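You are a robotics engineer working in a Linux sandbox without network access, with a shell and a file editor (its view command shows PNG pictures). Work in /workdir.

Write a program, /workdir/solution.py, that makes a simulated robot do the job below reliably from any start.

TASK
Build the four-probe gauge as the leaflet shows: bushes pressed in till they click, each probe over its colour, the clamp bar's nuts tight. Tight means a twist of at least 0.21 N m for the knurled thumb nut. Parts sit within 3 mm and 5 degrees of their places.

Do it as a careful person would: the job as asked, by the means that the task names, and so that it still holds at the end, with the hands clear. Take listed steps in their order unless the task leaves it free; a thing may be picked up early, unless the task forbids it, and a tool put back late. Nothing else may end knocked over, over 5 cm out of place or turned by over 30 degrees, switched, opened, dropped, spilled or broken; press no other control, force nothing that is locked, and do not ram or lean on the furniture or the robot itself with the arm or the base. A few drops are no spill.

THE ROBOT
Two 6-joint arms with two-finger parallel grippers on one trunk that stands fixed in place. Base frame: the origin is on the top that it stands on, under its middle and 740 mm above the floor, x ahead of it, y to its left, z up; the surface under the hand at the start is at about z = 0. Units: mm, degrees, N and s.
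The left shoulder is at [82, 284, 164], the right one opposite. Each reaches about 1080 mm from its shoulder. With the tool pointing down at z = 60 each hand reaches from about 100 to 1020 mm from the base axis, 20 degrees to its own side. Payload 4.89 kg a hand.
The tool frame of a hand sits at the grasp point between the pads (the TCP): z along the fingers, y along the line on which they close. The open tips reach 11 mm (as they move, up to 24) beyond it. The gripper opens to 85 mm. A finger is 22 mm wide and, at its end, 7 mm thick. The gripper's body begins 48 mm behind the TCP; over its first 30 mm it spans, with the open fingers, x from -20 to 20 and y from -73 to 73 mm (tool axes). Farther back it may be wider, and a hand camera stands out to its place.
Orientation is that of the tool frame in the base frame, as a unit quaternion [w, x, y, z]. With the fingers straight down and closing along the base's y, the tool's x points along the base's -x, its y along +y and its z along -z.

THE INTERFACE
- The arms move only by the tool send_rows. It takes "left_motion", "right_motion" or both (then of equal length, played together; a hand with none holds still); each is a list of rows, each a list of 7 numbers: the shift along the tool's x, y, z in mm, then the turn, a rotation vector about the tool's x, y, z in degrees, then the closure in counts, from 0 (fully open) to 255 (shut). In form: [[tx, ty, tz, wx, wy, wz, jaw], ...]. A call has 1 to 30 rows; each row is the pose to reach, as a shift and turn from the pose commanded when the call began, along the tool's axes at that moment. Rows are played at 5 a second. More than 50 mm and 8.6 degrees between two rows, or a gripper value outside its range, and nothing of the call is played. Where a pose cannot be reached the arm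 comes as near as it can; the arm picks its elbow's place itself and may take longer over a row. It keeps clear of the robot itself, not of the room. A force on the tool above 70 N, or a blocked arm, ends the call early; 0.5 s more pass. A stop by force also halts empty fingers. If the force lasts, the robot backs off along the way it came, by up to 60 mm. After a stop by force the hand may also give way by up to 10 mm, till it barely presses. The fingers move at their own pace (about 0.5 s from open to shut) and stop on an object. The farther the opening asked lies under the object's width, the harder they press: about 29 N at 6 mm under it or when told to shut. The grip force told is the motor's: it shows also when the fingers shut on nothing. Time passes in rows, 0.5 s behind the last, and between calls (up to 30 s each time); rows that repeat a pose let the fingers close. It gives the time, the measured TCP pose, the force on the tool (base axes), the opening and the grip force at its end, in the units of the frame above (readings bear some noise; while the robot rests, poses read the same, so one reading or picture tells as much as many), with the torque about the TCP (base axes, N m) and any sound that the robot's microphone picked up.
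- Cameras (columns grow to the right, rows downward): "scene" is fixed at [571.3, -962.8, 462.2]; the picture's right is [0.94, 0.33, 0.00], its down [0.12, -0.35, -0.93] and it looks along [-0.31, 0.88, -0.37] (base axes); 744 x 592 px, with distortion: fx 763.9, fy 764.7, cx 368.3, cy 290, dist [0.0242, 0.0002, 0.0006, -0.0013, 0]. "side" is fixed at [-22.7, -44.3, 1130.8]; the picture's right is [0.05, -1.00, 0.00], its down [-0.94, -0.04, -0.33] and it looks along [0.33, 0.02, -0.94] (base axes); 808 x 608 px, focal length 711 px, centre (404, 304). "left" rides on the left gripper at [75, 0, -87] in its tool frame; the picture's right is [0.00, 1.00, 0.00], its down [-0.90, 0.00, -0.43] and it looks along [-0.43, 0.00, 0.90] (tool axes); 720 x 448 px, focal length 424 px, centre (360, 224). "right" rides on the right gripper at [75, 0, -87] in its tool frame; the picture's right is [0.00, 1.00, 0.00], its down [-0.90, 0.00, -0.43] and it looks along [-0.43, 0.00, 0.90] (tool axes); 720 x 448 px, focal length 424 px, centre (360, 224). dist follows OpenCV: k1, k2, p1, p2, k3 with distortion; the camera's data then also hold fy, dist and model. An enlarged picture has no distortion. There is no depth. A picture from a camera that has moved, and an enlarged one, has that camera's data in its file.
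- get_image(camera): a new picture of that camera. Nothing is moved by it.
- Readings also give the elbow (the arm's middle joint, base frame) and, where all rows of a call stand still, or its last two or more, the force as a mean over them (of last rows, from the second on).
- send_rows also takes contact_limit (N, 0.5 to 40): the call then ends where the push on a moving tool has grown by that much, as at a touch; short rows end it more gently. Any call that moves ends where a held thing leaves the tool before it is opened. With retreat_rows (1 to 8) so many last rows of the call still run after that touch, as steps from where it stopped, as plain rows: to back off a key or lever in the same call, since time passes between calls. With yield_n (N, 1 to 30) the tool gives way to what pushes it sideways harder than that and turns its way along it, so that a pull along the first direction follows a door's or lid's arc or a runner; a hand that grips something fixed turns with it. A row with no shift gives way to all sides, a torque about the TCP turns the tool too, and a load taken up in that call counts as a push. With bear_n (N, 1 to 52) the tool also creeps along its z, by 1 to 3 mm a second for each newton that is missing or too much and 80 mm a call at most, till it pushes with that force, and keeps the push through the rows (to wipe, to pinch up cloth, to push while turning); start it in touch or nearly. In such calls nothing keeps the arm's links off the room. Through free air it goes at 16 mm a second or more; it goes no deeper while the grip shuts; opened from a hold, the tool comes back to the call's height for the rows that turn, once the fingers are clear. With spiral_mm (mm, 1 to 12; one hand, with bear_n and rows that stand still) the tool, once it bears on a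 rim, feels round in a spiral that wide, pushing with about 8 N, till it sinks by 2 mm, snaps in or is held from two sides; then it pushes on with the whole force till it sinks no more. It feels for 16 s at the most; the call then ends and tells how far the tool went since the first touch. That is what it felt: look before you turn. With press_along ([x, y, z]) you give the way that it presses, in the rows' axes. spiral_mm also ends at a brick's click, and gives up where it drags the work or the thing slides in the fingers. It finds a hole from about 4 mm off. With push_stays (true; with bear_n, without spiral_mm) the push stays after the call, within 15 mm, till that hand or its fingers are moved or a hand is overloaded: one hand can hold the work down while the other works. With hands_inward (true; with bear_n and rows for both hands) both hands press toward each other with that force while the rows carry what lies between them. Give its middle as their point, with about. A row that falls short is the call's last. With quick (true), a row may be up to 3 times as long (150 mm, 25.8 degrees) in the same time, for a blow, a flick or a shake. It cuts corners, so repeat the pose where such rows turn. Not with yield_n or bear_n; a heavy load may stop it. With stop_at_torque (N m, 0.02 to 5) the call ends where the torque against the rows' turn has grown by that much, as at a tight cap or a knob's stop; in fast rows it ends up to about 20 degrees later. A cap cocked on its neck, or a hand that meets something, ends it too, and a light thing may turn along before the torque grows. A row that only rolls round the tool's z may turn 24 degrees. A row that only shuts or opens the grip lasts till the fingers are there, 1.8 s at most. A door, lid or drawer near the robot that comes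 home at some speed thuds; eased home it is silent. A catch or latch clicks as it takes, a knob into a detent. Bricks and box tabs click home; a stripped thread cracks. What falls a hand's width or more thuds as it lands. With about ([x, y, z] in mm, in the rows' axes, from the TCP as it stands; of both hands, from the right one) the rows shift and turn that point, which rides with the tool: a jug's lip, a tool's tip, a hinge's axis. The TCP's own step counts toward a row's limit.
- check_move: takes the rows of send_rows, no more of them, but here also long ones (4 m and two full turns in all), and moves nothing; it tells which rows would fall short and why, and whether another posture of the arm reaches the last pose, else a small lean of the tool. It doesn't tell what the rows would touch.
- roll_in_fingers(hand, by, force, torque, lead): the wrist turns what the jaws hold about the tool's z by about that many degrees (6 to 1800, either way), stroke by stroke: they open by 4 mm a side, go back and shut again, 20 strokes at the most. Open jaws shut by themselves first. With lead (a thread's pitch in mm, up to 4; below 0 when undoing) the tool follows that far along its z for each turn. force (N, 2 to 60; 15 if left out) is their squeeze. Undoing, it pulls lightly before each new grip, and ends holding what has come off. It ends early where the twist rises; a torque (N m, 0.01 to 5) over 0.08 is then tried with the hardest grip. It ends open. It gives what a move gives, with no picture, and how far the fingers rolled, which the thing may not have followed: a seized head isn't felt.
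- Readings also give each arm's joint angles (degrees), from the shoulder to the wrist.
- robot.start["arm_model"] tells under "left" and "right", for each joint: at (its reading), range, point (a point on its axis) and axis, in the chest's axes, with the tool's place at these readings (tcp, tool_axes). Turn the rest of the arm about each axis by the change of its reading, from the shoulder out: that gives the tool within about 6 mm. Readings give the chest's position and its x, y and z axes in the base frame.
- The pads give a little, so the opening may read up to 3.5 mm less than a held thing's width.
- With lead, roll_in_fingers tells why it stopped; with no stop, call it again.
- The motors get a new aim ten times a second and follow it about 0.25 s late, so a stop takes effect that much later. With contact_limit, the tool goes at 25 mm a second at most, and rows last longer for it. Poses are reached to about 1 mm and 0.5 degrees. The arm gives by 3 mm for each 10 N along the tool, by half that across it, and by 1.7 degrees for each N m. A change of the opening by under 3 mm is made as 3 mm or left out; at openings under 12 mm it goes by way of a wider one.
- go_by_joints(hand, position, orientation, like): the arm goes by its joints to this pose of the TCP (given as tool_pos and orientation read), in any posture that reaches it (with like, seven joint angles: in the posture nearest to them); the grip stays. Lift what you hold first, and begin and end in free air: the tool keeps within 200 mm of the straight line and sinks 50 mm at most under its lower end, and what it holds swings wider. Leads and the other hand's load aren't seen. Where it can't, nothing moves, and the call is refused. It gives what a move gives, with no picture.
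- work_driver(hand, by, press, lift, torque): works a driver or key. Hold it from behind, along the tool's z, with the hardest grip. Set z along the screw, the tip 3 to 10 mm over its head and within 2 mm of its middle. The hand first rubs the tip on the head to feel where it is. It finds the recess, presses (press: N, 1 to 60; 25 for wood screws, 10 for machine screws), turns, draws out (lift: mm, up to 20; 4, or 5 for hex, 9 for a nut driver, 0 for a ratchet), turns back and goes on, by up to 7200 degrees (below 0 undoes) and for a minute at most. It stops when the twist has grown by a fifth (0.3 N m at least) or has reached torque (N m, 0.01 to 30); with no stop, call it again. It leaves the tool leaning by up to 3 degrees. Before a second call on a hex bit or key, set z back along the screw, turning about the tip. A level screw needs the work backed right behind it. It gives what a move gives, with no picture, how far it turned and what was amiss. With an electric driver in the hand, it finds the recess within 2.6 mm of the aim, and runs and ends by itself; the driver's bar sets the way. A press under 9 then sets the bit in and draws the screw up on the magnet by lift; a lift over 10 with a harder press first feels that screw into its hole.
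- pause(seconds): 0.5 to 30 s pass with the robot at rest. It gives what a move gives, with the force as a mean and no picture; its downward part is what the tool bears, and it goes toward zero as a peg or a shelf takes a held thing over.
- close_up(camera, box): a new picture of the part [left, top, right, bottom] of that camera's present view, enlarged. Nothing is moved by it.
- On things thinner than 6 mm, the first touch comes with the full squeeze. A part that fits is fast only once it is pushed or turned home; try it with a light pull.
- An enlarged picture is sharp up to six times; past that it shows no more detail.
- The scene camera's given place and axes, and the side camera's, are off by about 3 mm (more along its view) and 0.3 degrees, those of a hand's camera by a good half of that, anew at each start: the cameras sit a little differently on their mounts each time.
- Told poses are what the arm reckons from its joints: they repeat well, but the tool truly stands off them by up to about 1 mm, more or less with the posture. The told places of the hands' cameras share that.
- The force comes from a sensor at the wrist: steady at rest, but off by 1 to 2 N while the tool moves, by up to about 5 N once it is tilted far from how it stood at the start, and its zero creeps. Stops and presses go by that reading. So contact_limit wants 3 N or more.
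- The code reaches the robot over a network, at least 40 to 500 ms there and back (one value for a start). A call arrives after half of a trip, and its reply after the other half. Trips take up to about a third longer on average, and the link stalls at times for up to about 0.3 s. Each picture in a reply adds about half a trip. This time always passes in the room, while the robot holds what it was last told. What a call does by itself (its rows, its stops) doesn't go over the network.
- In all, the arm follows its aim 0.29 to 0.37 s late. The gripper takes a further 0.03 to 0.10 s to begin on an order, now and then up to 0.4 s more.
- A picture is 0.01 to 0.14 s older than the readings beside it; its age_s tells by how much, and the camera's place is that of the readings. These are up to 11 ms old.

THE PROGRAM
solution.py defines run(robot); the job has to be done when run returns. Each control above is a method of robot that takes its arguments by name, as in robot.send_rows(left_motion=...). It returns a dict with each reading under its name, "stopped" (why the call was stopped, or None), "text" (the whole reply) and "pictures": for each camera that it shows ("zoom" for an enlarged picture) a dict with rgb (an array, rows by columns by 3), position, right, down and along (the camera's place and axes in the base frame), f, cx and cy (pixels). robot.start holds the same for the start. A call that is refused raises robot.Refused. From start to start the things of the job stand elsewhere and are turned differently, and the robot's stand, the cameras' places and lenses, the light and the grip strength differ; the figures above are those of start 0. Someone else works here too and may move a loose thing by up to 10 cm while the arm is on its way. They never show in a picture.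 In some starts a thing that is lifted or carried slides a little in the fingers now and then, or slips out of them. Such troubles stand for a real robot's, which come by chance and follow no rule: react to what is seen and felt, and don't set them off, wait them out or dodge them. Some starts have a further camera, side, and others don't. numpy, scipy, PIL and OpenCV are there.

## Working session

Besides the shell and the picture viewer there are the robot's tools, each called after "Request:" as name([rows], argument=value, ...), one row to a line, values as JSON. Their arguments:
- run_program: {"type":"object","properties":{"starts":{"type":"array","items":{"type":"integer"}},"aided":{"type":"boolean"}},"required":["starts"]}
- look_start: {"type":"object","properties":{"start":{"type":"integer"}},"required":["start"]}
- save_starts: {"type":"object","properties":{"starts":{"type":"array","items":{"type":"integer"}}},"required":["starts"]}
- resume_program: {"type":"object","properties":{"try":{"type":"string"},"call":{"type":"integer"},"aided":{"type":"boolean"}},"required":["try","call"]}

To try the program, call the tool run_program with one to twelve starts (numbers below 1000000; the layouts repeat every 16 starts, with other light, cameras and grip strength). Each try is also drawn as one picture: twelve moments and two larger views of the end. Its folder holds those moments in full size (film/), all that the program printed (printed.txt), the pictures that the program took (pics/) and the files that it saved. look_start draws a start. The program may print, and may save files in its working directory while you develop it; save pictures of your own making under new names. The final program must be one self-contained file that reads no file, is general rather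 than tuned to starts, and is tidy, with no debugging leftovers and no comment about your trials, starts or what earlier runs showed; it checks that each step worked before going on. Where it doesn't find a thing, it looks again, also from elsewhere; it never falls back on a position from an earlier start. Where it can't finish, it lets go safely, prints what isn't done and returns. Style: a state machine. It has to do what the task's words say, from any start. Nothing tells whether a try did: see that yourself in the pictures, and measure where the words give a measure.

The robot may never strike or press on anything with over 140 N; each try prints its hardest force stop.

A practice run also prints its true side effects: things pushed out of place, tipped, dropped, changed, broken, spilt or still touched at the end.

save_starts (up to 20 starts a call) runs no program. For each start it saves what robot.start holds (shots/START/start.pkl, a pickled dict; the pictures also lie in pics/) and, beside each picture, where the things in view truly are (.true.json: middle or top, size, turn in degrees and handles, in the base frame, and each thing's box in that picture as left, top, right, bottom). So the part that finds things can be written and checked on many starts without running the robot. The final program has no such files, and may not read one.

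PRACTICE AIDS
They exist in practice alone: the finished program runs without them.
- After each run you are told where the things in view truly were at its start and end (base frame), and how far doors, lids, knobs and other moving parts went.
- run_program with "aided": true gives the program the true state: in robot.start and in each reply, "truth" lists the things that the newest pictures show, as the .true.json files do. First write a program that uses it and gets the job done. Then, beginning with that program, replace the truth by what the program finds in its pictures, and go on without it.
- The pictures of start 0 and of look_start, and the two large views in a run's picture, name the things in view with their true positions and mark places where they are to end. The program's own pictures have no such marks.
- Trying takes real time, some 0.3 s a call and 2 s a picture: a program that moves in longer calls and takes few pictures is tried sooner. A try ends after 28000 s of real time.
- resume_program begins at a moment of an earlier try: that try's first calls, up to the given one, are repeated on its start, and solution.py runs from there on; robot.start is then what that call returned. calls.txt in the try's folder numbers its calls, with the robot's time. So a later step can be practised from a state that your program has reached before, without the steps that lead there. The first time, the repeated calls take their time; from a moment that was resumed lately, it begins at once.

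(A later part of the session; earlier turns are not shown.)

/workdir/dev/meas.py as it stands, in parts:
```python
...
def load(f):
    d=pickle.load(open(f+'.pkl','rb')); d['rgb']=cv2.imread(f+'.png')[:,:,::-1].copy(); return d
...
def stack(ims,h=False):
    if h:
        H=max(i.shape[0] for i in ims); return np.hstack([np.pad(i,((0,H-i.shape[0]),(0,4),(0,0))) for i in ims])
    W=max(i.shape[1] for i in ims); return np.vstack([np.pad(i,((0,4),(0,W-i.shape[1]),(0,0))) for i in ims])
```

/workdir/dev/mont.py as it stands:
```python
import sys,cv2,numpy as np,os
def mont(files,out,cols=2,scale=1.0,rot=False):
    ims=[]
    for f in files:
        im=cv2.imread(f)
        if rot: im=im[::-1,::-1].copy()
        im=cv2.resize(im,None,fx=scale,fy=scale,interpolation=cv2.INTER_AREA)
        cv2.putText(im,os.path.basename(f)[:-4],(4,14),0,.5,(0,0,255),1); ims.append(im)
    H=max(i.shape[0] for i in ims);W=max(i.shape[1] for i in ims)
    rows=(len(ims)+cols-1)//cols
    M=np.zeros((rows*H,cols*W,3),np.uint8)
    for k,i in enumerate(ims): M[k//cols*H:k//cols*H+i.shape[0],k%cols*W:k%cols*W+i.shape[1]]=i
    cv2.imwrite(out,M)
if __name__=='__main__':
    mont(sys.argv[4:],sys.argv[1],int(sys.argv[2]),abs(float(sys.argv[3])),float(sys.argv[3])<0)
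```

View /workdir/v/m0.png

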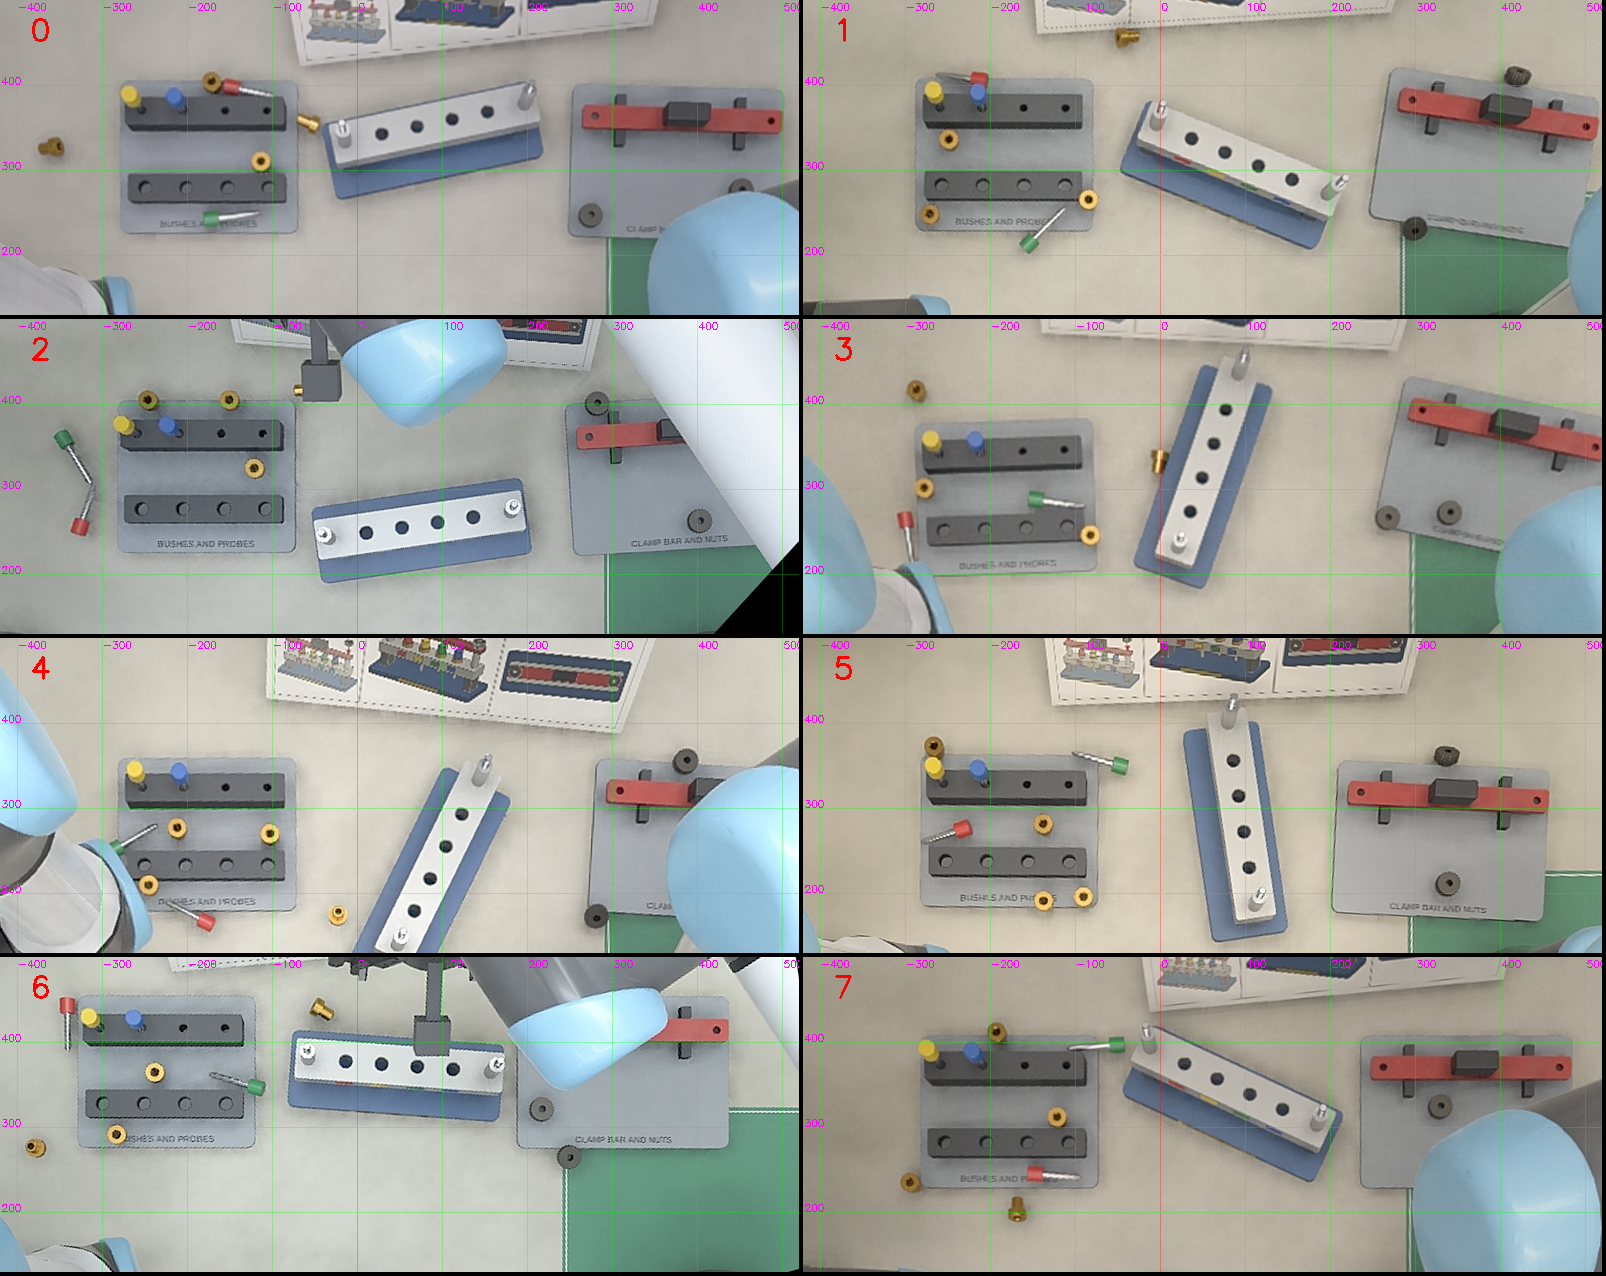

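View /workdir/v/m1.png

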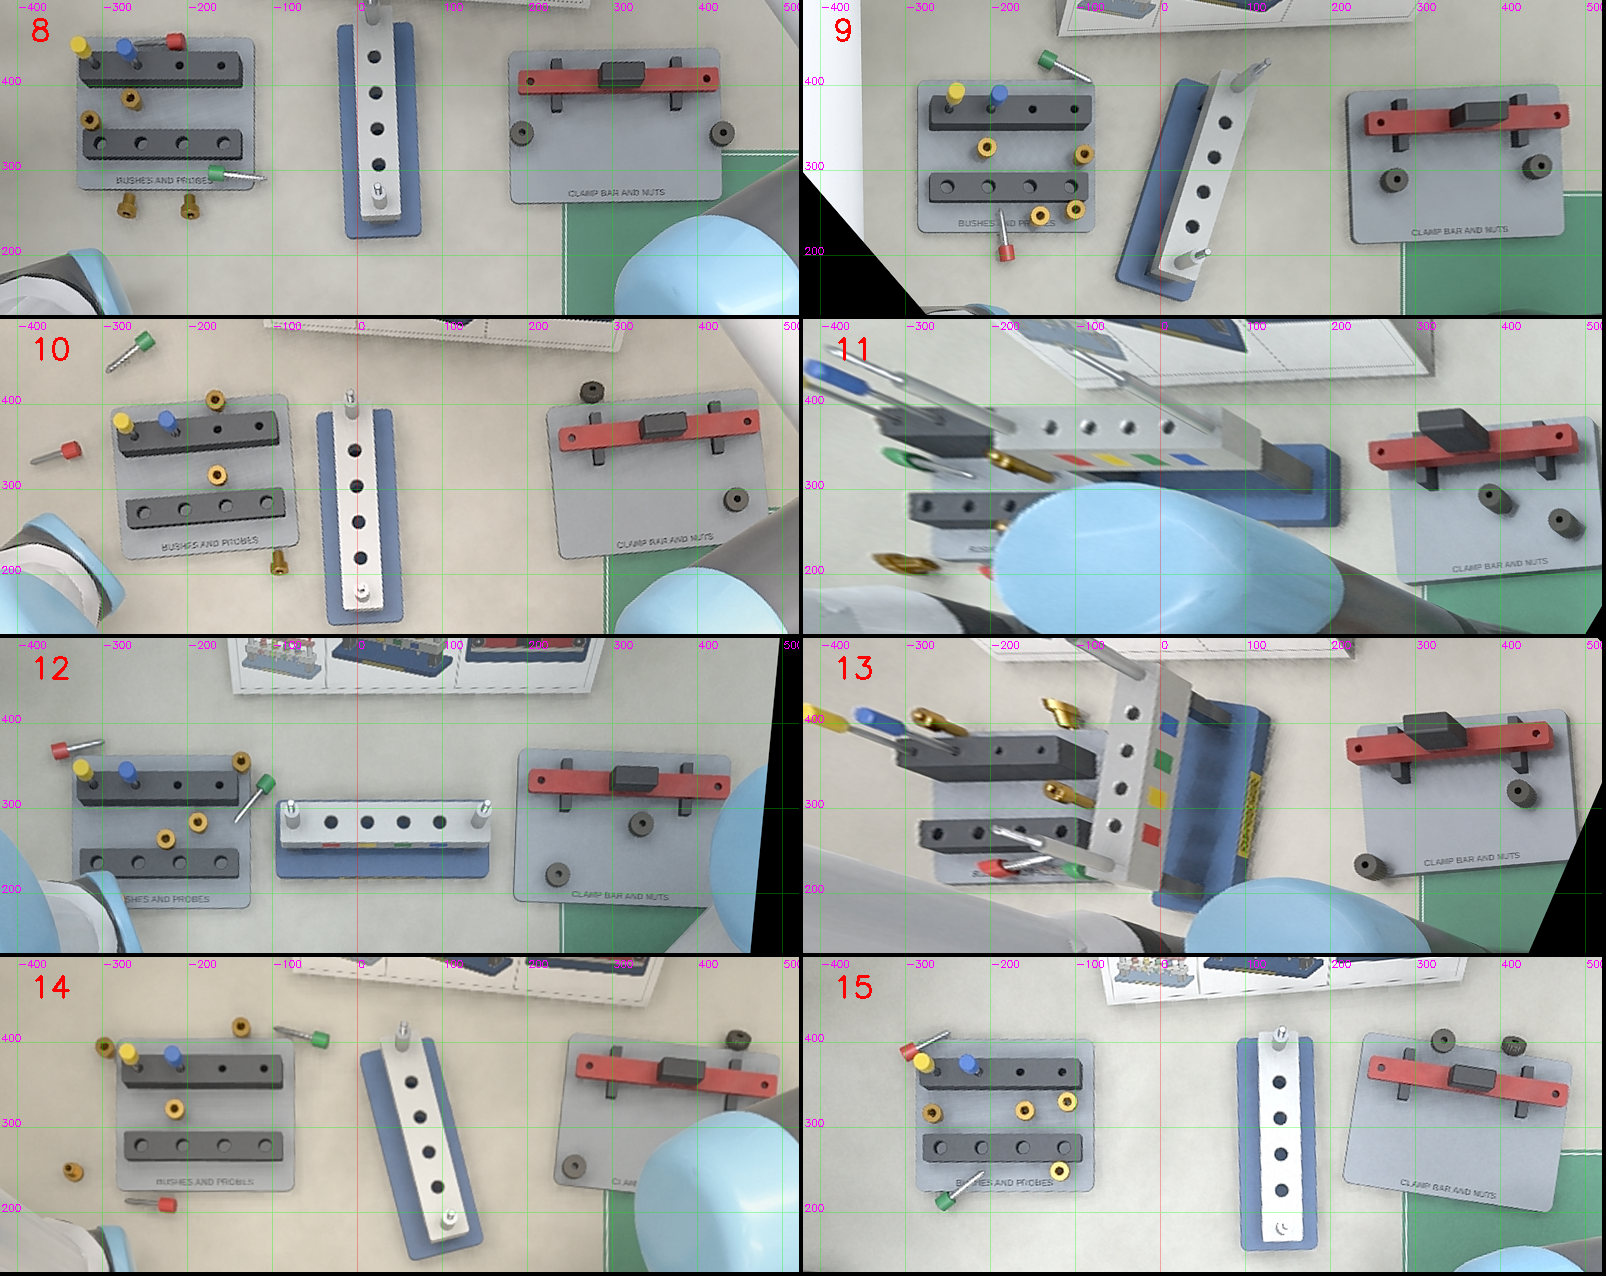

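```bash
cd /workdir; ls runs/007_start12 runs/007_start12/pics | head -60; python3 dev/mont.py v/m0.png 2 -1.0 runs/007_start12/left_up0.png runs/007_start12/right_up0.png runs/007_start12/left_up1.png runs/007_start12/right_up1.png runs/007_start12/left_up2.png runs/007_start12/right_up2.png; df -h /workdir | tail -1
```

```text
runs/007_start12:
calls.txt
film
film.png
left_up0.pkl
left_up0.png
left_up1.pkl
left_up1.png
left_up2.pkl
left_up2.png
pics
printed.txt
right_up0.pkl
right_up0.png
right_up1.pkl
right_up1.png
right_up2.pkl
right_up2.png
solution.py

runs/007_start12/pics:
000_left.json
000_left.png
000_right.json
000_right.png
000_scene.json
000_scene.png
000_side.json
000_side.png
008_left.json
008_left.png
011_left.json
011_left.png
013_left.json
013_left.png
019_right.json
019_right.png
022_right.json
022_right.png
024_right.json
024_right.png
/dev/vda        252G  1.7G   80G   2% /
```

View /workdir/v/m0.png

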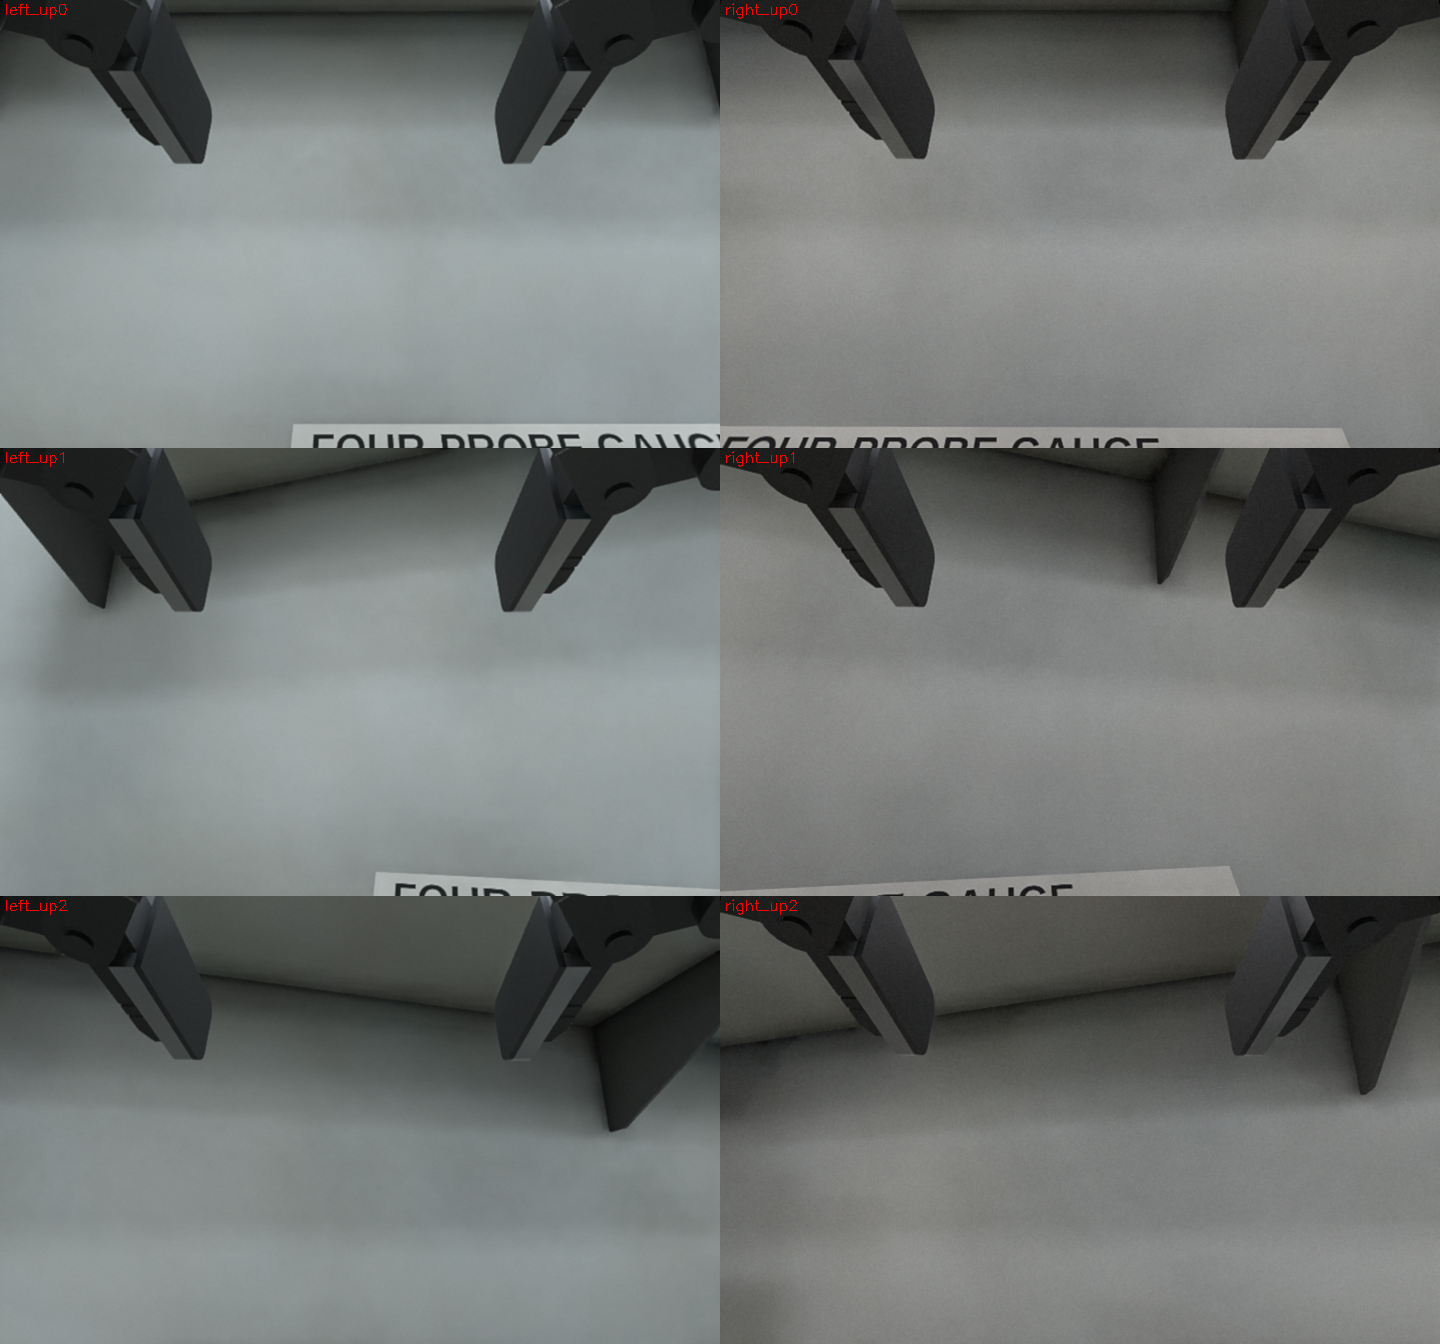

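```bash
cd /workdir; python3 - <<'E'
exec(open('dev/meas.py').read())
def ray(n,u,v):
    p=load('runs/007_start12/'+n); u=720-u; v=448-v
    d=p['along']+(u-p['cx'])/p['f']*p['right']+(v-p['cy'])/p['f']*p['down']
    return p['position'],d/np.linalg.norm(d)
def tri(rs):
    A=sum(np.eye(3)-np.outer(d,d) for o,d in rs); b=sum((np.eye(3)-np.outer(d,d))@o for o,d in rs)
    x=np.linalg.solve(A,b); return x,[np.linalg.norm(np.cross(x-o,d)) for o,d in rs]
print('tip',tri([ray('right_up1',442,135),ray('right_up2',648,198),ray('left_up2',615,235)]))
print('top',tri([ray('right_up1',433,33),ray('left_up2',595,130)]))
x=tri([ray('right_up1',442,135),ray('right_up2',648,198),ray('left_up2',615,235)])[0]
o,d=ray('left_up1',100,159); print('left tip',o+d*(x[0]-o[0])/d[0])
for n,u,v in [('left_up2',719,135),('right_up2',697,45),('right_up1',497,15)]:
    o,d=ray(n,u,v); print('hyp',o+d*(x[1]-o[1])/d[1])
o,d=ray('left_up1',0,45);print(o+d*(330-o[1])/d[1])
E
python3 dev/mont.py v/m1.png 4 0.55 shots/{0,1,2,3,4,5,6,7,8,9,10,11,12,13,14,15}/pics/000_scene.png
```

```text
tip (array([ 648.98, -268.21,  531.83]), [np.float64(0.47229189672602556), np.float64(1.0767935495717726), np.float64(0.6488292312013266)])
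top (array([ 649.42, -264.63,  661.5 ]), [np.float64(0.23025720347454143), np.float64(0.23025720347451262)])
left tip [648.98 501.75 534.01]
hyp [ 523.87 -268.21  593.5 ]
hyp [ 539.6  -268.21  593.45]
hyp [ 535.76 -268.21  589.72]
[421.83 330.   487.82]
```

View /workdir/v/m1.png

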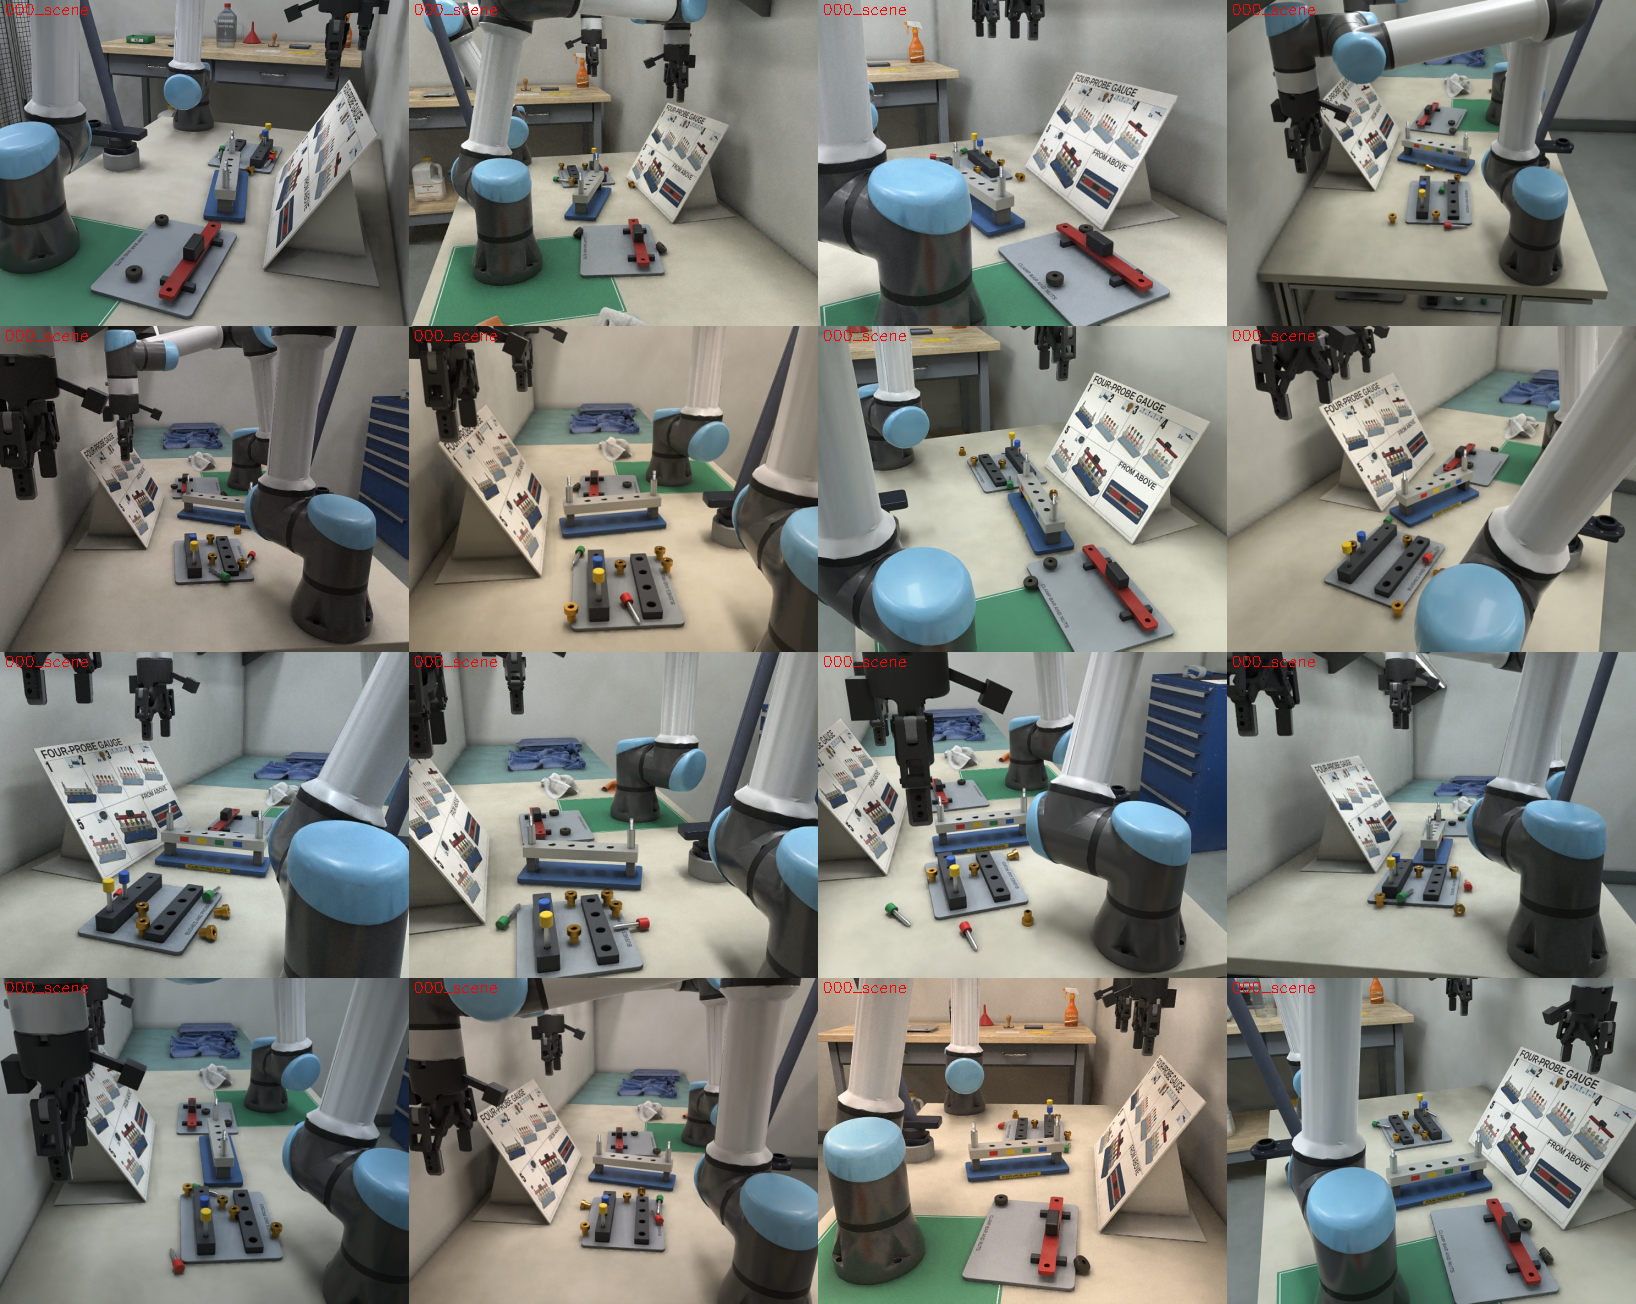

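```bash
mkdir -p /workdir/src; cd /workdir; cat > src/a_geometry.py <<'E'
"""Builds the four-probe gauge: four bushes, four probes, the clamp bar and its two nuts.

Everything is found in the pictures of the hand cameras by fitting models of the things to them.
Grasps and paths are checked against those models. The job itself is the state machine `Job`.
Lengths are in mm, angles in degrees, forces in N; a pose is a 4 x 4 matrix in the base frame.
"""
import itertools

import cv2
import numpy as np
from scipy.spatial.transform import Rotation

X, Y, Z = np.eye(3)


class Trouble(Exception):
    """A step did not work out; the state machine decides how to go on."""


# --------------------------------------------------------------------------------------------
# Poses and solids
# --------------------------------------------------------------------------------------------

def unit(v):
    v = np.asarray(v, float)
    return v / np.maximum(np.linalg.norm(v, axis=-1, keepdims=True), 1e-9)


def angle_between(a, b):
    return np.degrees(np.arccos(np.clip(np.sum(unit(a) * unit(b), -1), -1, 1)))


def heading(azimuth, tilt=90.0):
    """The unit vector that leans from the vertical by tilt, toward the azimuth."""
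    a, t = np.radians(azimuth), np.radians(tilt)
    return np.array([np.sin(t) * np.cos(a), np.sin(t) * np.sin(a), np.cos(t)])


def shift(x, y, z):
    pose = np.eye(4)
    pose[:3, 3] = x, y, z
    return pose


def turn(axis, degrees=1.0):
    pose = np.eye(4)
    pose[:3, :3] = Rotation.from_rotvec(np.asarray(axis, float) * degrees, degrees=True).as_matrix()
    return pose


def standing(x, y, yaw, z=0.0):
    return shift(x, y, z) @ turn(Z, yaw)


def pointing(origin, axis, side=None):
    """The pose at origin whose z lies along axis and whose y lies as near to side as it can."""
    z = unit(axis)
    if side is None:
        side = Y if abs(z[1]) < 0.9 else X
    x = unit(np.cross(side, z))
    pose = shift(*origin)
    pose[:3, :3] = np.column_stack([x, np.cross(z, x), z])
    return pose


def inverse(pose):
    return np.linalg.inv(pose)


def carry(pose, points):
    """Points given in the frame of a pose (or of each of many), in the frame outside it."""
    points = np.asarray(points, float)
    if points.ndim == 1:
        return pose[..., :3, :3] @ points + pose[..., :3, 3]
    return points @ np.swapaxes(pose[..., :3, :3], -1, -2) + pose[..., None, :3, 3]


def step_between(a, b):
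    """Shift and rotation vector that lead from pose a to pose b, along the axes of a."""
    step = inverse(a) @ b
    return step[:3, 3], Rotation.from_matrix(step[:3, :3]).as_rotvec(degrees=True)


def line_between(a, b, mm, degrees=4.0):
    """Evenly spaced poses after a, up to b."""
    along, about = step_between(a, b)
    count = int(np.ceil(max(np.linalg.norm(along) / mm, np.linalg.norm(about) / degrees, 1)))
    return np.array([a @ shift(*along * k / count) @ turn(about, k / count)
                     for k in range(1, count + 1)])


class Solid:
    """A box, or a cylinder round its z, given by the pose of its middle and its half sizes."""

    def __init__(self, pose, half, is_round=False):
        self.pose, self.half, self.is_round = pose, np.asarray(half, float), is_round

    def moved(self, pose):
        return Solid(pose @ self.pose, self.half, self.is_round)

    def local(self, points):
        return (points - self.pose[:3, 3]) @ self.pose[:3, :3]

    def distance(self, points):
        """Signed distance of points from the surface."""
        p = self.local(points)
        if self.is_round:
            parts = [np.hypot(p[..., 0], p[..., 1]) - self.half[0], np.abs(p[..., 2]) - self.half[2]]
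        else:
            parts = [np.abs(p[..., k]) - self.half[k] for k in range(3)]
        outside = np.sqrt(sum(np.maximum(part, 0) ** 2 for part in parts))
        return outside + np.minimum(np.maximum.reduce(parts), 0)

    def entry(self, origin, points, grow=0.0):
        """Where rays from origin enter the solid, as a share of the way to points; else inf."""
        o, half = self.local(origin), self.half + grow
        d = self.local(points) - o
        d = np.where(np.abs(d) < 1e-9, 1e-9, d)
        first, last = np.zeros(d.shape[:-1]), np.full(d.shape[:-1], np.inf)
        for k in (2,) if self.is_round else (0, 1, 2):
            a, b = (-half[k] - o[k]) / d[..., k], (half[k] - o[k]) / d[..., k]
            first, last = np.maximum(first, np.minimum(a, b)), np.minimum(last, np.maximum(a, b))
        if self.is_round:
            a = d[..., 0] ** 2 + d[..., 1] ** 2
            b = d[..., 0] * o[0] + d[..., 1] * o[1]
            root = np.sqrt(np.maximum(b * b - a * (o[0] ** 2 + o[1] ** 2 - half[0] ** 2), 0))
            first, last = np.maximum(first, (-b - root) / a), np.minimum(last, (-b + root) / a)
        return np.where(first < last, first, np.inf)


def block(x0, x1, y0, y1, z0, z1):
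    return Solid(shift((x0 + x1) / 2, (y0 + y1) / 2, (z0 + z1) / 2),
                 (abs(x1 - x0) / 2, abs(y1 - y0) / 2, abs(z1 - z0) / 2))


def post(x, y, radius, z0, z1):
    return Solid(shift(x, y, (z0 + z1) / 2), (radius, radius, abs(z1 - z0) / 2), True)


def rod(a, b, radius):
    a, b = np.asarray(a, float), np.asarray(b, float)
    return Solid(pointing((a + b) / 2, b - a), (radius, radius, np.linalg.norm(b - a) / 2), True)


def clearance(solids, points, radii=0.0, enough=40.0):
    """Least gap between the solids and spheres (the last axis but one), up to enough."""
    flat = points.reshape(-1, 3)
    middle = (flat.min(0) + flat.max(0)) / 2
    reach = np.linalg.norm(flat.max(0) - middle) + np.max(radii) + enough
    gap = np.full(points.shape[:-2], float(enough))
    for solid in solids:
        if solid.distance(middle) < reach:
            gap = np.minimum(gap, (solid.distance(points) - radii).min(-1))
    return gap


def hidden(solids, eye, points, grow=0.0):
    """Which of the points lie behind one of the solids, seen from the eye."""
    result = np.zeros(points.shape[:-1], bool)
    if result.size:
        ways = points.reshape(-1, 3) - eye
        middle = unit(unit(ways).mean(0))
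        spread = np.radians(angle_between(ways, middle).max())
        for solid in solids:
            way, size = solid.pose[:3, 3] - eye, np.linalg.norm(solid.half) + 2 * abs(grow)
            far = np.linalg.norm(way)
            if far <= size or np.arccos(np.clip(way @ middle / far, -1, 1)) < spread + np.arcsin(size / far):
                result |= solid.entry(eye, points, grow) < 1
    return result


E
cat > src/b_arm.py <<'E'
# --------------------------------------------------------------------------------------------
# The robot's body
# --------------------------------------------------------------------------------------------

UPPER_ARM, FOREARM, WRIST_SIDE, WRIST_LINK, WRIST_TO_TCP = 425.0, 392.0, 134.0, 100.0, 242.0
FULL_OPENING = 85.0
PAD_HALF_WIDTH, PAD_LENGTH = 11.0, 37.5
CAMERA_MOUNT = pointing((75, 0, -87), (-0.43, 0, 0.903), (-0.903, 0, -0.43))
FINGERS_DOWN = turn(Y, 180)

TABLE = block(-600, 1200, -1500, 1500, -200, 0)
TRUNK = [post(0, 0, 50, 0, 80), block(-60, 95, -30, 30, 70, 115), rod((-10, 0, 110), (-220, 0, 900), 35)]
WALL_AND_SHELF = [block(645, 900, -1500, 1500, 0, 1500), block(385, 900, -1500, 1500, 650, 1500),
                  block(0, 330, -1500, 1500, 0, 100).moved(shift(385, 0, 660) @ turn(Y, 28))]


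def tip_reach(opening):
    """How far the finger tips stand out beyond the TCP."""
    return np.sqrt(57.15 ** 2 - (opening / 2 - 5.1) ** 2) - 32.95


def finger_points(opening):
    """Points on the skin of both fingers, in the tool frame."""
    profile = ((0, 7.5), (3, 8.7), (6, 10.6), (9, 13), (15, 13), (22, 13), (29, 13), (36, 14))
    return np.array([(x, side * (opening / 2 + out), tip_reach(opening) - height)
                     for side in (-1, 1) for height, thickness in profile for out in (0, thickness)
                     for x in np.linspace(-PAD_HALF_WIDTH, PAD_HALF_WIDTH, 5)])


def hand_spheres(opening):
    """Middles and radii of spheres that cover the hand behind its fingers, in the tool frame."""
    g, top = opening / 2, tip_reach(opening) - PAD_LENGTH
    links = [(g + 6, top - 14, 15), (g + 18, top - 15, 15), (g / 2 + 34, top / 2 - 42, 20),
             (g / 2 + 12, top / 2 - 42, 20), (52, -72, 22), (20, -72, 24)]
    balls = [(0, side * y, z, r) for side in (-1, 1) for y, z, r in links]
    balls += [(0, 0, z, 41) for z in (-110, -135, -160, -185)]
    balls += [(84, 0, -97, 24), (58, 0, -112, 16), (-44, 0, -108, 20), (-44, 0, -90, 20)]
    balls = np.array(balls, float)
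    return balls[:, :3], balls[:, 3]


def hand_cover(opening):
    """The fingers' points and the hand's spheres together."""
    tips, (middles, radii) = finger_points(opening), hand_spheres(opening)
    return np.vstack([tips, middles]), np.r_[np.zeros(len(tips)), radii]


def hand_blinds(opening):
    """Solids for the parts of the hand that stand in its own camera's view."""
    g, tip = opening / 2, tip_reach(opening)
    blinds = [block(-38, 38, -45, 45, -200, -72)]
    for s in (-1, 1):
        blinds += [block(-11, 11, s * g, s * (g + 7.5), tip - 39, tip),
                   block(-8, 8, s * (g + 6), s * (g + 14), tip - 39, tip - 2),
                   block(-20, 20, s * (g - 6), s * (g + 34), -75, tip - 38)]
    return blinds


class Arm:
    """Kinematics and the known state of one arm."""

    # Each link runs between two joints of the skeleton and is covered by so many spheres.
    LINKS = ((0, 1, 66, 3), (1, 2, 62, 4), (3, 4, 54, 9), (5, 6, 60, 4), (7, 8, 44, 10),
             (9, 10, 42, 5), (11, 12, 42, 4), (13, 14, 42, 4))
    RADII = np.concatenate([[radius] * count for _, _, radius, count in LINKS]).astype(float)
    ROOT, FORE, WRIST = slice(0, 16), slice(20, 28), slice(30, None)

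    def __init__(self, name, start):
        model = start["arm_model"][name]
        self.name, self.side = name, 1.0 if name == "left" else -1.0
        self.shoulder = np.add(model["point"][0], start["chest position"])
        self.limits = np.array(model["range"], float)[[0, 1, 3, 4, 5, 6]] + [6, -6]
        self.limits[1, 0], self.limits[4] = -50, (22, 158)
        self.read(start)
        self.commanded, self.jaw = self.pose, FULL_OPENING
        self.mount_error = np.eye(4)
        self.white = None

    def read(self, reply):
        w, x, y, z = reply[self.name + "_orientation"]
        self.pose = shift(*reply[self.name + "_tool_pos"])
        self.pose[:3, :3] = Rotation.from_quat([x, y, z, w]).as_matrix()
        self.angles = np.array(reply[self.name + "_joint angles"], float)[[0, 1, 3, 4, 5, 6]]
        self.opening = reply[self.name + "_finger_gap"]
        self.squeeze = reply[self.name + "_finger_force"]
        self.force = np.array(reply[self.name + "_wrist_force"], float)

    def solve(self, poses):
        """Joint angles for tool poses; NaN where the arm cannot take the pose."""
        s, z = self.side, poses[..., :3, 2]
        wrist = poses[..., :3, 3] - WRIST_TO_TCP * z - self.shoulder
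        with np.errstate(invalid="ignore"):
            swing = np.arctan2(wrist[..., 1], wrist[..., 0]) + s * np.arcsin(
                WRIST_SIDE / np.hypot(wrist[..., 0], wrist[..., 1]))
            ahead = np.stack([np.cos(swing), np.sin(swing), 0 * swing], -1)
            across = np.cross(Z, ahead)
            link = unit(np.cross(z, across))
            end = wrist - WRIST_LINK * link
            out, up = np.sum(end * ahead, -1), end[..., 2]
            far = np.hypot(out, up)
            elbow = np.pi - np.arccos((UPPER_ARM ** 2 + FOREARM ** 2 - far ** 2) / (2 * UPPER_ARM * FOREARM))
            lift = np.arctan2(out, up) - np.arccos(
                (UPPER_ARM ** 2 + far ** 2 - FOREARM ** 2) / (2 * UPPER_ARM * far))
            bend = lift + elbow + np.arctan2(link[..., 2], np.sum(link * ahead, -1))
            twist = np.arccos(-s * np.sum(z * across, -1))
            roll = s * np.arctan2(-np.sum(poses[..., :3, 1] * link, -1), -np.sum(poses[..., :3, 0] * link, -1))
            angles = np.degrees(np.stack([-s * swing, lift, elbow, bend, twist, roll], -1))
            angles[..., 3] = (angles[..., 3] + 80) % 360 - 80
            within = np.all((angles > self.limits[:, 0]) & (angles < self.limits[:, 1]), -1)
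        return np.where(within[..., None], angles, np.nan)

    def skeleton(self, angles):
        """The tool's pose and the ends of the links for joint angles."""
        s, (swing, lift, elbow, bend, twist, roll) = self.side, np.moveaxis(np.radians(angles)[..., None], -2, 0)
        ahead = np.cos(swing) * X - s * np.sin(swing) * Y
        across = np.cross(Z, ahead)
        inward = -s * across
        knee = self.shoulder + UPPER_ARM * (np.sin(lift) * ahead + np.cos(lift) * Z)
        end = knee + FOREARM * (np.sin(lift + elbow) * ahead + np.cos(lift + elbow) * Z)
        link = np.cos(bend - lift - elbow) * ahead + np.sin(bend - lift - elbow) * Z
        wrist = end + WRIST_SIDE * inward + WRIST_LINK * link
        z = np.cos(twist) * inward + np.sin(twist) * np.cross(across, link)
        x = -np.cos(roll) * link + np.sin(s * roll) * np.cross(z, link)
        pose = np.zeros(x.shape[:-1] + (4, 4))
        pose[..., :3, :] = np.stack([x, np.cross(z, x), z, wrist + WRIST_TO_TCP * z], -1)
        pose[..., 3, 3] = 1
        root = self.shoulder + 0 * x
        joints = [root - 120 * Z, root + 10 * Z, root + 150 * inward, root + 138 * inward, knee + 138 * inward,
                  knee + 150 * inward, knee + 10 * inward, knee + 7 * inward, end + 7 * inward,
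                  end - 15 * inward, end + WRIST_SIDE * inward, wrist - 122 * link, wrist,
                  wrist - 20 * z, wrist + 80 * z]
        return pose, joints

    def spheres(self, angles):
        """The tool's pose and the middles of the spheres that cover the links."""
        pose, joints = self.skeleton(angles)
        middles = [joints[a] + share * (joints[b] - joints[a])
                   for a, b, _, count in self.LINKS for share in np.linspace(0, 1, count)]
        return pose, np.stack(middles, -2)

    def solids(self):
        """The arm and its hand as they stand now."""
        _, joints = self.skeleton(self.angles)
        solids = []
        for a, b, radius, _ in self.LINKS:
            beyond = 0.9 * radius * unit(joints[b] - joints[a])
            solids.append(rod(joints[a] - beyond, joints[b] + beyond, radius))
        hand = [block(-22, 22, -75, 75, -100, 24), block(-58, 104, -40, 40, -200, -78)]
        return solids + [solid.moved(self.pose) for solid in hand]

    def room(self, angles, solids):
        """Least gap between the links and the solids, or between the hand and the arm itself."""
        pose, middles = self.spheres(angles)
        gap = clearance(solids, middles[..., 8:, :], self.RADII[8:])
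        hand, hand_radii = hand_spheres(FULL_OPENING / 2)
        hand = carry(pose, hand)
        for near, near_radii, far in ((hand, hand_radii, self.ROOT), (hand, hand_radii, self.FORE),
                                      (middles[..., self.WRIST, :], self.RADII[self.WRIST], self.ROOT)):
            apart = np.linalg.norm(near[..., :, None, :] - middles[..., None, far, :], axis=-1)
            gap = np.minimum(gap, (apart - near_radii[:, None] - self.RADII[far]).min((-1, -2)))
        return gap


E
cat > dev/t1.py <<'E'
import pickle
exec(open('/workdir/src/a_geometry.py').read()); exec(open('/workdir/src/b_arm.py').read())
np.set_printoptions(precision=2,suppress=True,linewidth=160)
print(CAMERA_MOUNT)
for s in (0,3,12):
    st=pickle.load(open(f'/workdir/shots/{s}/start.pkl','rb'))
    for h in('left','right'):
        a=Arm(h,st); q=a.solve(a.pose); print(q,a.angles, np.abs(a.skeleton(q)[0]-a.pose).max(), a.room(q,[TABLE]+TRUNK), a.room(q,WALL_AND_SHELF))
a=Arm('left',st)
rng=np.random.default_rng(0)
Q=rng.uniform(a.limits[:,0],a.limits[:,1],(1000,6)); P=a.skeleton(Q)[0]; Q2=a.solve(P); ok=~np.isnan(Q2[:,0]); print(ok.mean(), (np.abs(Q2-Q)[ok].max(1)<1e-3).mean())
for p in [(181,277,40),(200,244,40),(230,334,40),(250,334,40),(340,480,250),(280,330,230),(365,330,250)]:
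    for pitch in (0,15,30):
        T=shift(*p)@FINGERS_DOWN@turn(Y,pitch); q=a.solve(T); print(p,pitch,q,a.room(q,[TABLE]+TRUNK+WALL_AND_SHELF))
E
python3 dev/t1.py
```

```text
[[  0.    -0.9   -0.43  75.  ]
 [  1.     0.     0.     0.  ]
 [  0.    -0.43   0.9  -87.  ]
 [  0.     0.     0.     1.  ]]
[-9.33  4.25 90.26 94.38 89.91 -9.33] [-9.3  4.2 90.3 94.4 90.  -9.3] 1.1368683772161603e-13 40.0 -68.30060975787158
[16.18  6.88 86.48 93.36 90.   16.18] [16.2  6.9 86.4 93.3 90.  16.2] 1.7053025658242404e-13 40.0 -48.553920413719595
[-20.45  -2.49 100.31  97.86  90.11 -20.45] [-20.5  -2.5 100.3  97.8  90.1 -20.5] 5.684341886080802e-14 40.0 -25.656264691187218
[20.29 11.68 85.74 97.57 89.93 20.41] [20.3 11.7 85.6 97.5 90.  20.4] 1.1368683772161603e-13 40.0 -23.370171281699584
[-19.27 -10.92 111.29 100.33  89.89 -19.27] [-19.2 -11.  111.3 100.3  89.9 -19.2] 1.1368683772161603e-13 40.0 24.561169954245983
[18.42  9.79 88.95 98.75 90.   18.42] [18.4  9.8 89.  98.7 90.  18.4] 1.7053025658242404e-13 40.0 -15.630321669570677
0.912 0.9572368421052632
(181, 277, 40) 0 [nan nan nan nan nan nan] nan
(181, 277, 40) 15 [  2.72 -32.6  157.17 109.59  89.3    2.63] -12.867523006973158
(181, 277, 40) 30 [  2.08 -16.7  150.54 103.86  88.96   1.8 ] 16.665918578404685
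(200, 244, 40) 0 [nan nan nan nan nan nan] nan
(200, 244, 40) 15 [ 10.99 -21.83 153.25 116.68  87.17  10.63] 30.665020031190693
(200, 244, 40) 30 [  8.77  -9.82 146.17 106.64  85.63   7.61] 40.0
(230, 334, 40) 0 [nan nan nan nan nan nan] nan
(230, 334, 40) 15 [-12.43 -27.52 155.61 113.43  93.19 -12.02] 8.142324314602405
(230, 334, 40) 30 [ -9.76 -11.96 147.7  106.1   94.86  -8.47] 40.0
(250, 334, 40) 0 [nan nan nan nan nan nan] nan
(250, 334, 40) 15 [-11.36 -22.2  153.42 116.51  92.92 -10.98] 29.73363630229585
(250, 334, 40) 30 [ -9.09  -8.38 145.09 107.03  94.53  -7.89] 40.0
(340, 480, 250) 0 [-39.98 -34.05 127.58  93.53  90.   -39.98] 40.0
(340, 480, 250) 15 [-32.59 -22.86 120.17  84.58  98.01 -31.69] 40.0
(340, 480, 250) 30 [-27.81 -12.38 113.27  73.84 103.49 -24.55] 40.0
(280, 330, 230) 0 [-12.08 -44.05 133.68  89.63  90.   -12.08] 40.0
(280, 330, 230) 15 [ -9.21 -31.51 126.93  80.6   92.37  -8.9 ] 40.0
(280, 330, 230) 30 [ -7.56 -19.99 120.89  71.12  93.77  -6.56] 40.0
(365, 330, 250) 0 [ -8.5  -28.17 125.01  96.84  90.    -8.5 ] 40.0
(365, 330, 250) 15 [ -6.99 -17.81 116.49  83.79  91.81  -6.75] 40.0
(365, 330, 250) 30 [ -6.01  -7.69 108.84  71.29  93.    -5.21] 40.0
```

```bash
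cd /workdir; cat > dev/exp_motion.py <<'E'
import pickle, time
class View:
    def __init__(self, picture, arm, blinds):
        self.picture=picture
class Body:
    def __init__(self, robot):
        self.robot = robot
        self.arms = [Arm(name, robot.start) for name in ("left", "right")]
    def take(self, reply):
        for arm in self.arms: arm.read(reply)
        return reply
    def rows(self, arm, poses):
        counts = float(np.clip(255 * (1 - arm.jaw / FULL_OPENING), 0, 255))
        return {arm.name + "_motion": [[*map(float, np.concatenate(step_between(arm.commanded, pose))), counts] for pose in poses]}
    def play(self, arm, poses, **options):
        t=time.time()
        reply = self.take(self.robot.send_rows(**self.rows(arm, poses), **options))
        arm.commanded = arm.pose if reply["stopped"] else poses[-1]
        a,b=step_between(poses[-1],arm.pose)
        print('play',arm.name,len(poses),np.round(poses[-1][:3,3]),'err',np.round(a,2),np.round(b,2),reply['stopped'],reply['clock'],round(time.time()-t,1))
        return reply
    def glide(self, arm, poses, mm=42.0, degrees=7.5):
        poses = np.concatenate([[arm.commanded], poses])
        steps = [step_between(a, b) for a, b in zip(poses, poses[1:])]
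        effort = np.r_[0, np.cumsum([max(np.linalg.norm(a) / mm, np.linalg.norm(b) / degrees, 1e-6) for a, b in steps])]
        calls = int(np.ceil(effort[-1] / 20))
        for call in range(calls):
            count = int(np.ceil(effort[-1] / calls)) + 2
            pace = np.minimum(1, np.minimum(np.arange(1, count + 1), np.arange(count, 0, -1)) / 3 + 0.17)
            rows = []
            for mark in (call + np.cumsum(pace) / pace.sum()) * effort[-1] / calls:
                k = min(np.searchsorted(effort, mark) - 1, len(steps) - 1)
                share = (mark - effort[k]) / (effort[k + 1] - effort[k])
                rows.append(poses[k] @ shift(*steps[k][0] * share) @ turn(steps[k][1], share))
            self.play(arm, rows + rows[-1:])
    def swing(self, arm, pose):
        q=arm.solve(pose); q0=arm.solve(arm.commanded)
        Q=np.linspace(q0,q,int(np.abs(q-q0).max()/2)+2)[1:]
        other=self.arms[arm is self.arms[0]]
        print('room',arm.room(Q,[TABLE]+TRUNK+WALL_AND_SHELF+other.solids()).min())
        self.glide(arm,arm.skeleton(Q)[0])

def run(robot):
    t0=time.time(); print('begin',time.strftime('%H:%M:%S'))
    b=Body(robot); L,R=b.arms; out=[]
    for a in b.arms:
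        p=a.pose[:3,3]
        b.glide(a,line_between(a.commanded,shift(min(350,p[0]),p[1],min(p[2],300))@FINGERS_DOWN,20))
    b.swing(R,shift(340,-480,250)@FINGERS_DOWN)
    def shot(a,name):
        r=robot.get_image(camera=a.name); pic=r['pictures'][a.name]
        out.append(dict(name=name,arm=a.name,pic=pic,pose=a.pose,opening=a.opening,angles=[x.angles for x in b.arms],poses=[x.pose for x in b.arms],truth=r.get('truth')))
    for a,ys in ((L,(330,170,20)),(R,(-430,-270,-110))):
        for y in ys:
            b.swing(a,shift(365,y,250)@FINGERS_DOWN); shot(a,f'far{y}')
        for y in ys[::-1]:
            b.swing(a,shift(280,y,240)@FINGERS_DOWN@turn(Y,17)); shot(a,f'near{y}')
        b.swing(a,shift(340,480*a.side,250)@FINGERS_DOWN)
    for o in out: o['pic']=dict(o['pic'],rgb=cv2.imencode('.png',o['pic']['rgb'])[1])
    pickle.dump(dict(views=out,start={k:v for k,v in robot.start.items() if k!='pictures'}),open('survey.pkl','wb'))
    if TEST:
        for tgt in (shift(300,200,200)@FINGERS_DOWN, shift(181,277,40)@FINGERS_DOWN, shift(181,277,40)@FINGERS_DOWN@turn(Y,15), shift(230,334,40)@FINGERS_DOWN@turn(Y,10),shift(340,-400,250)@FINGERS_DOWN):
            t=time.time(); r=robot.check_move(**b.rows(L,[shift(330,300,200)@FINGERS_DOWN,tgt])); print(r,time.time()-t)
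        T=shift(330,200,200)@FINGERS_DOWN
        b.swing(L,T)
        for k in range(3):
            b.play(L,[L.commanded]*2)
        for k in range(4):
            e=T[:3,3]-L.pose[:3,3]; print('e',e); c=shift(*e)@L.commanded; b.play(L,[c,c])
        for d in (0.3,0.3,0.3,0.3,-0.3,-0.3,-0.3,-0.3,1,-1):
            p=L.pose[:3,3]; c=shift(d,d,0)@L.commanded; b.play(L,[c]); print(d,L.pose[:3,3]-p)
    print('end',time.strftime('%H:%M:%S'),time.time()-t0)
E
(cat src/a_geometry.py src/b_arm.py dev/exp_motion.py; echo "TEST=True") > solution.py
```

```text
(no output)
```

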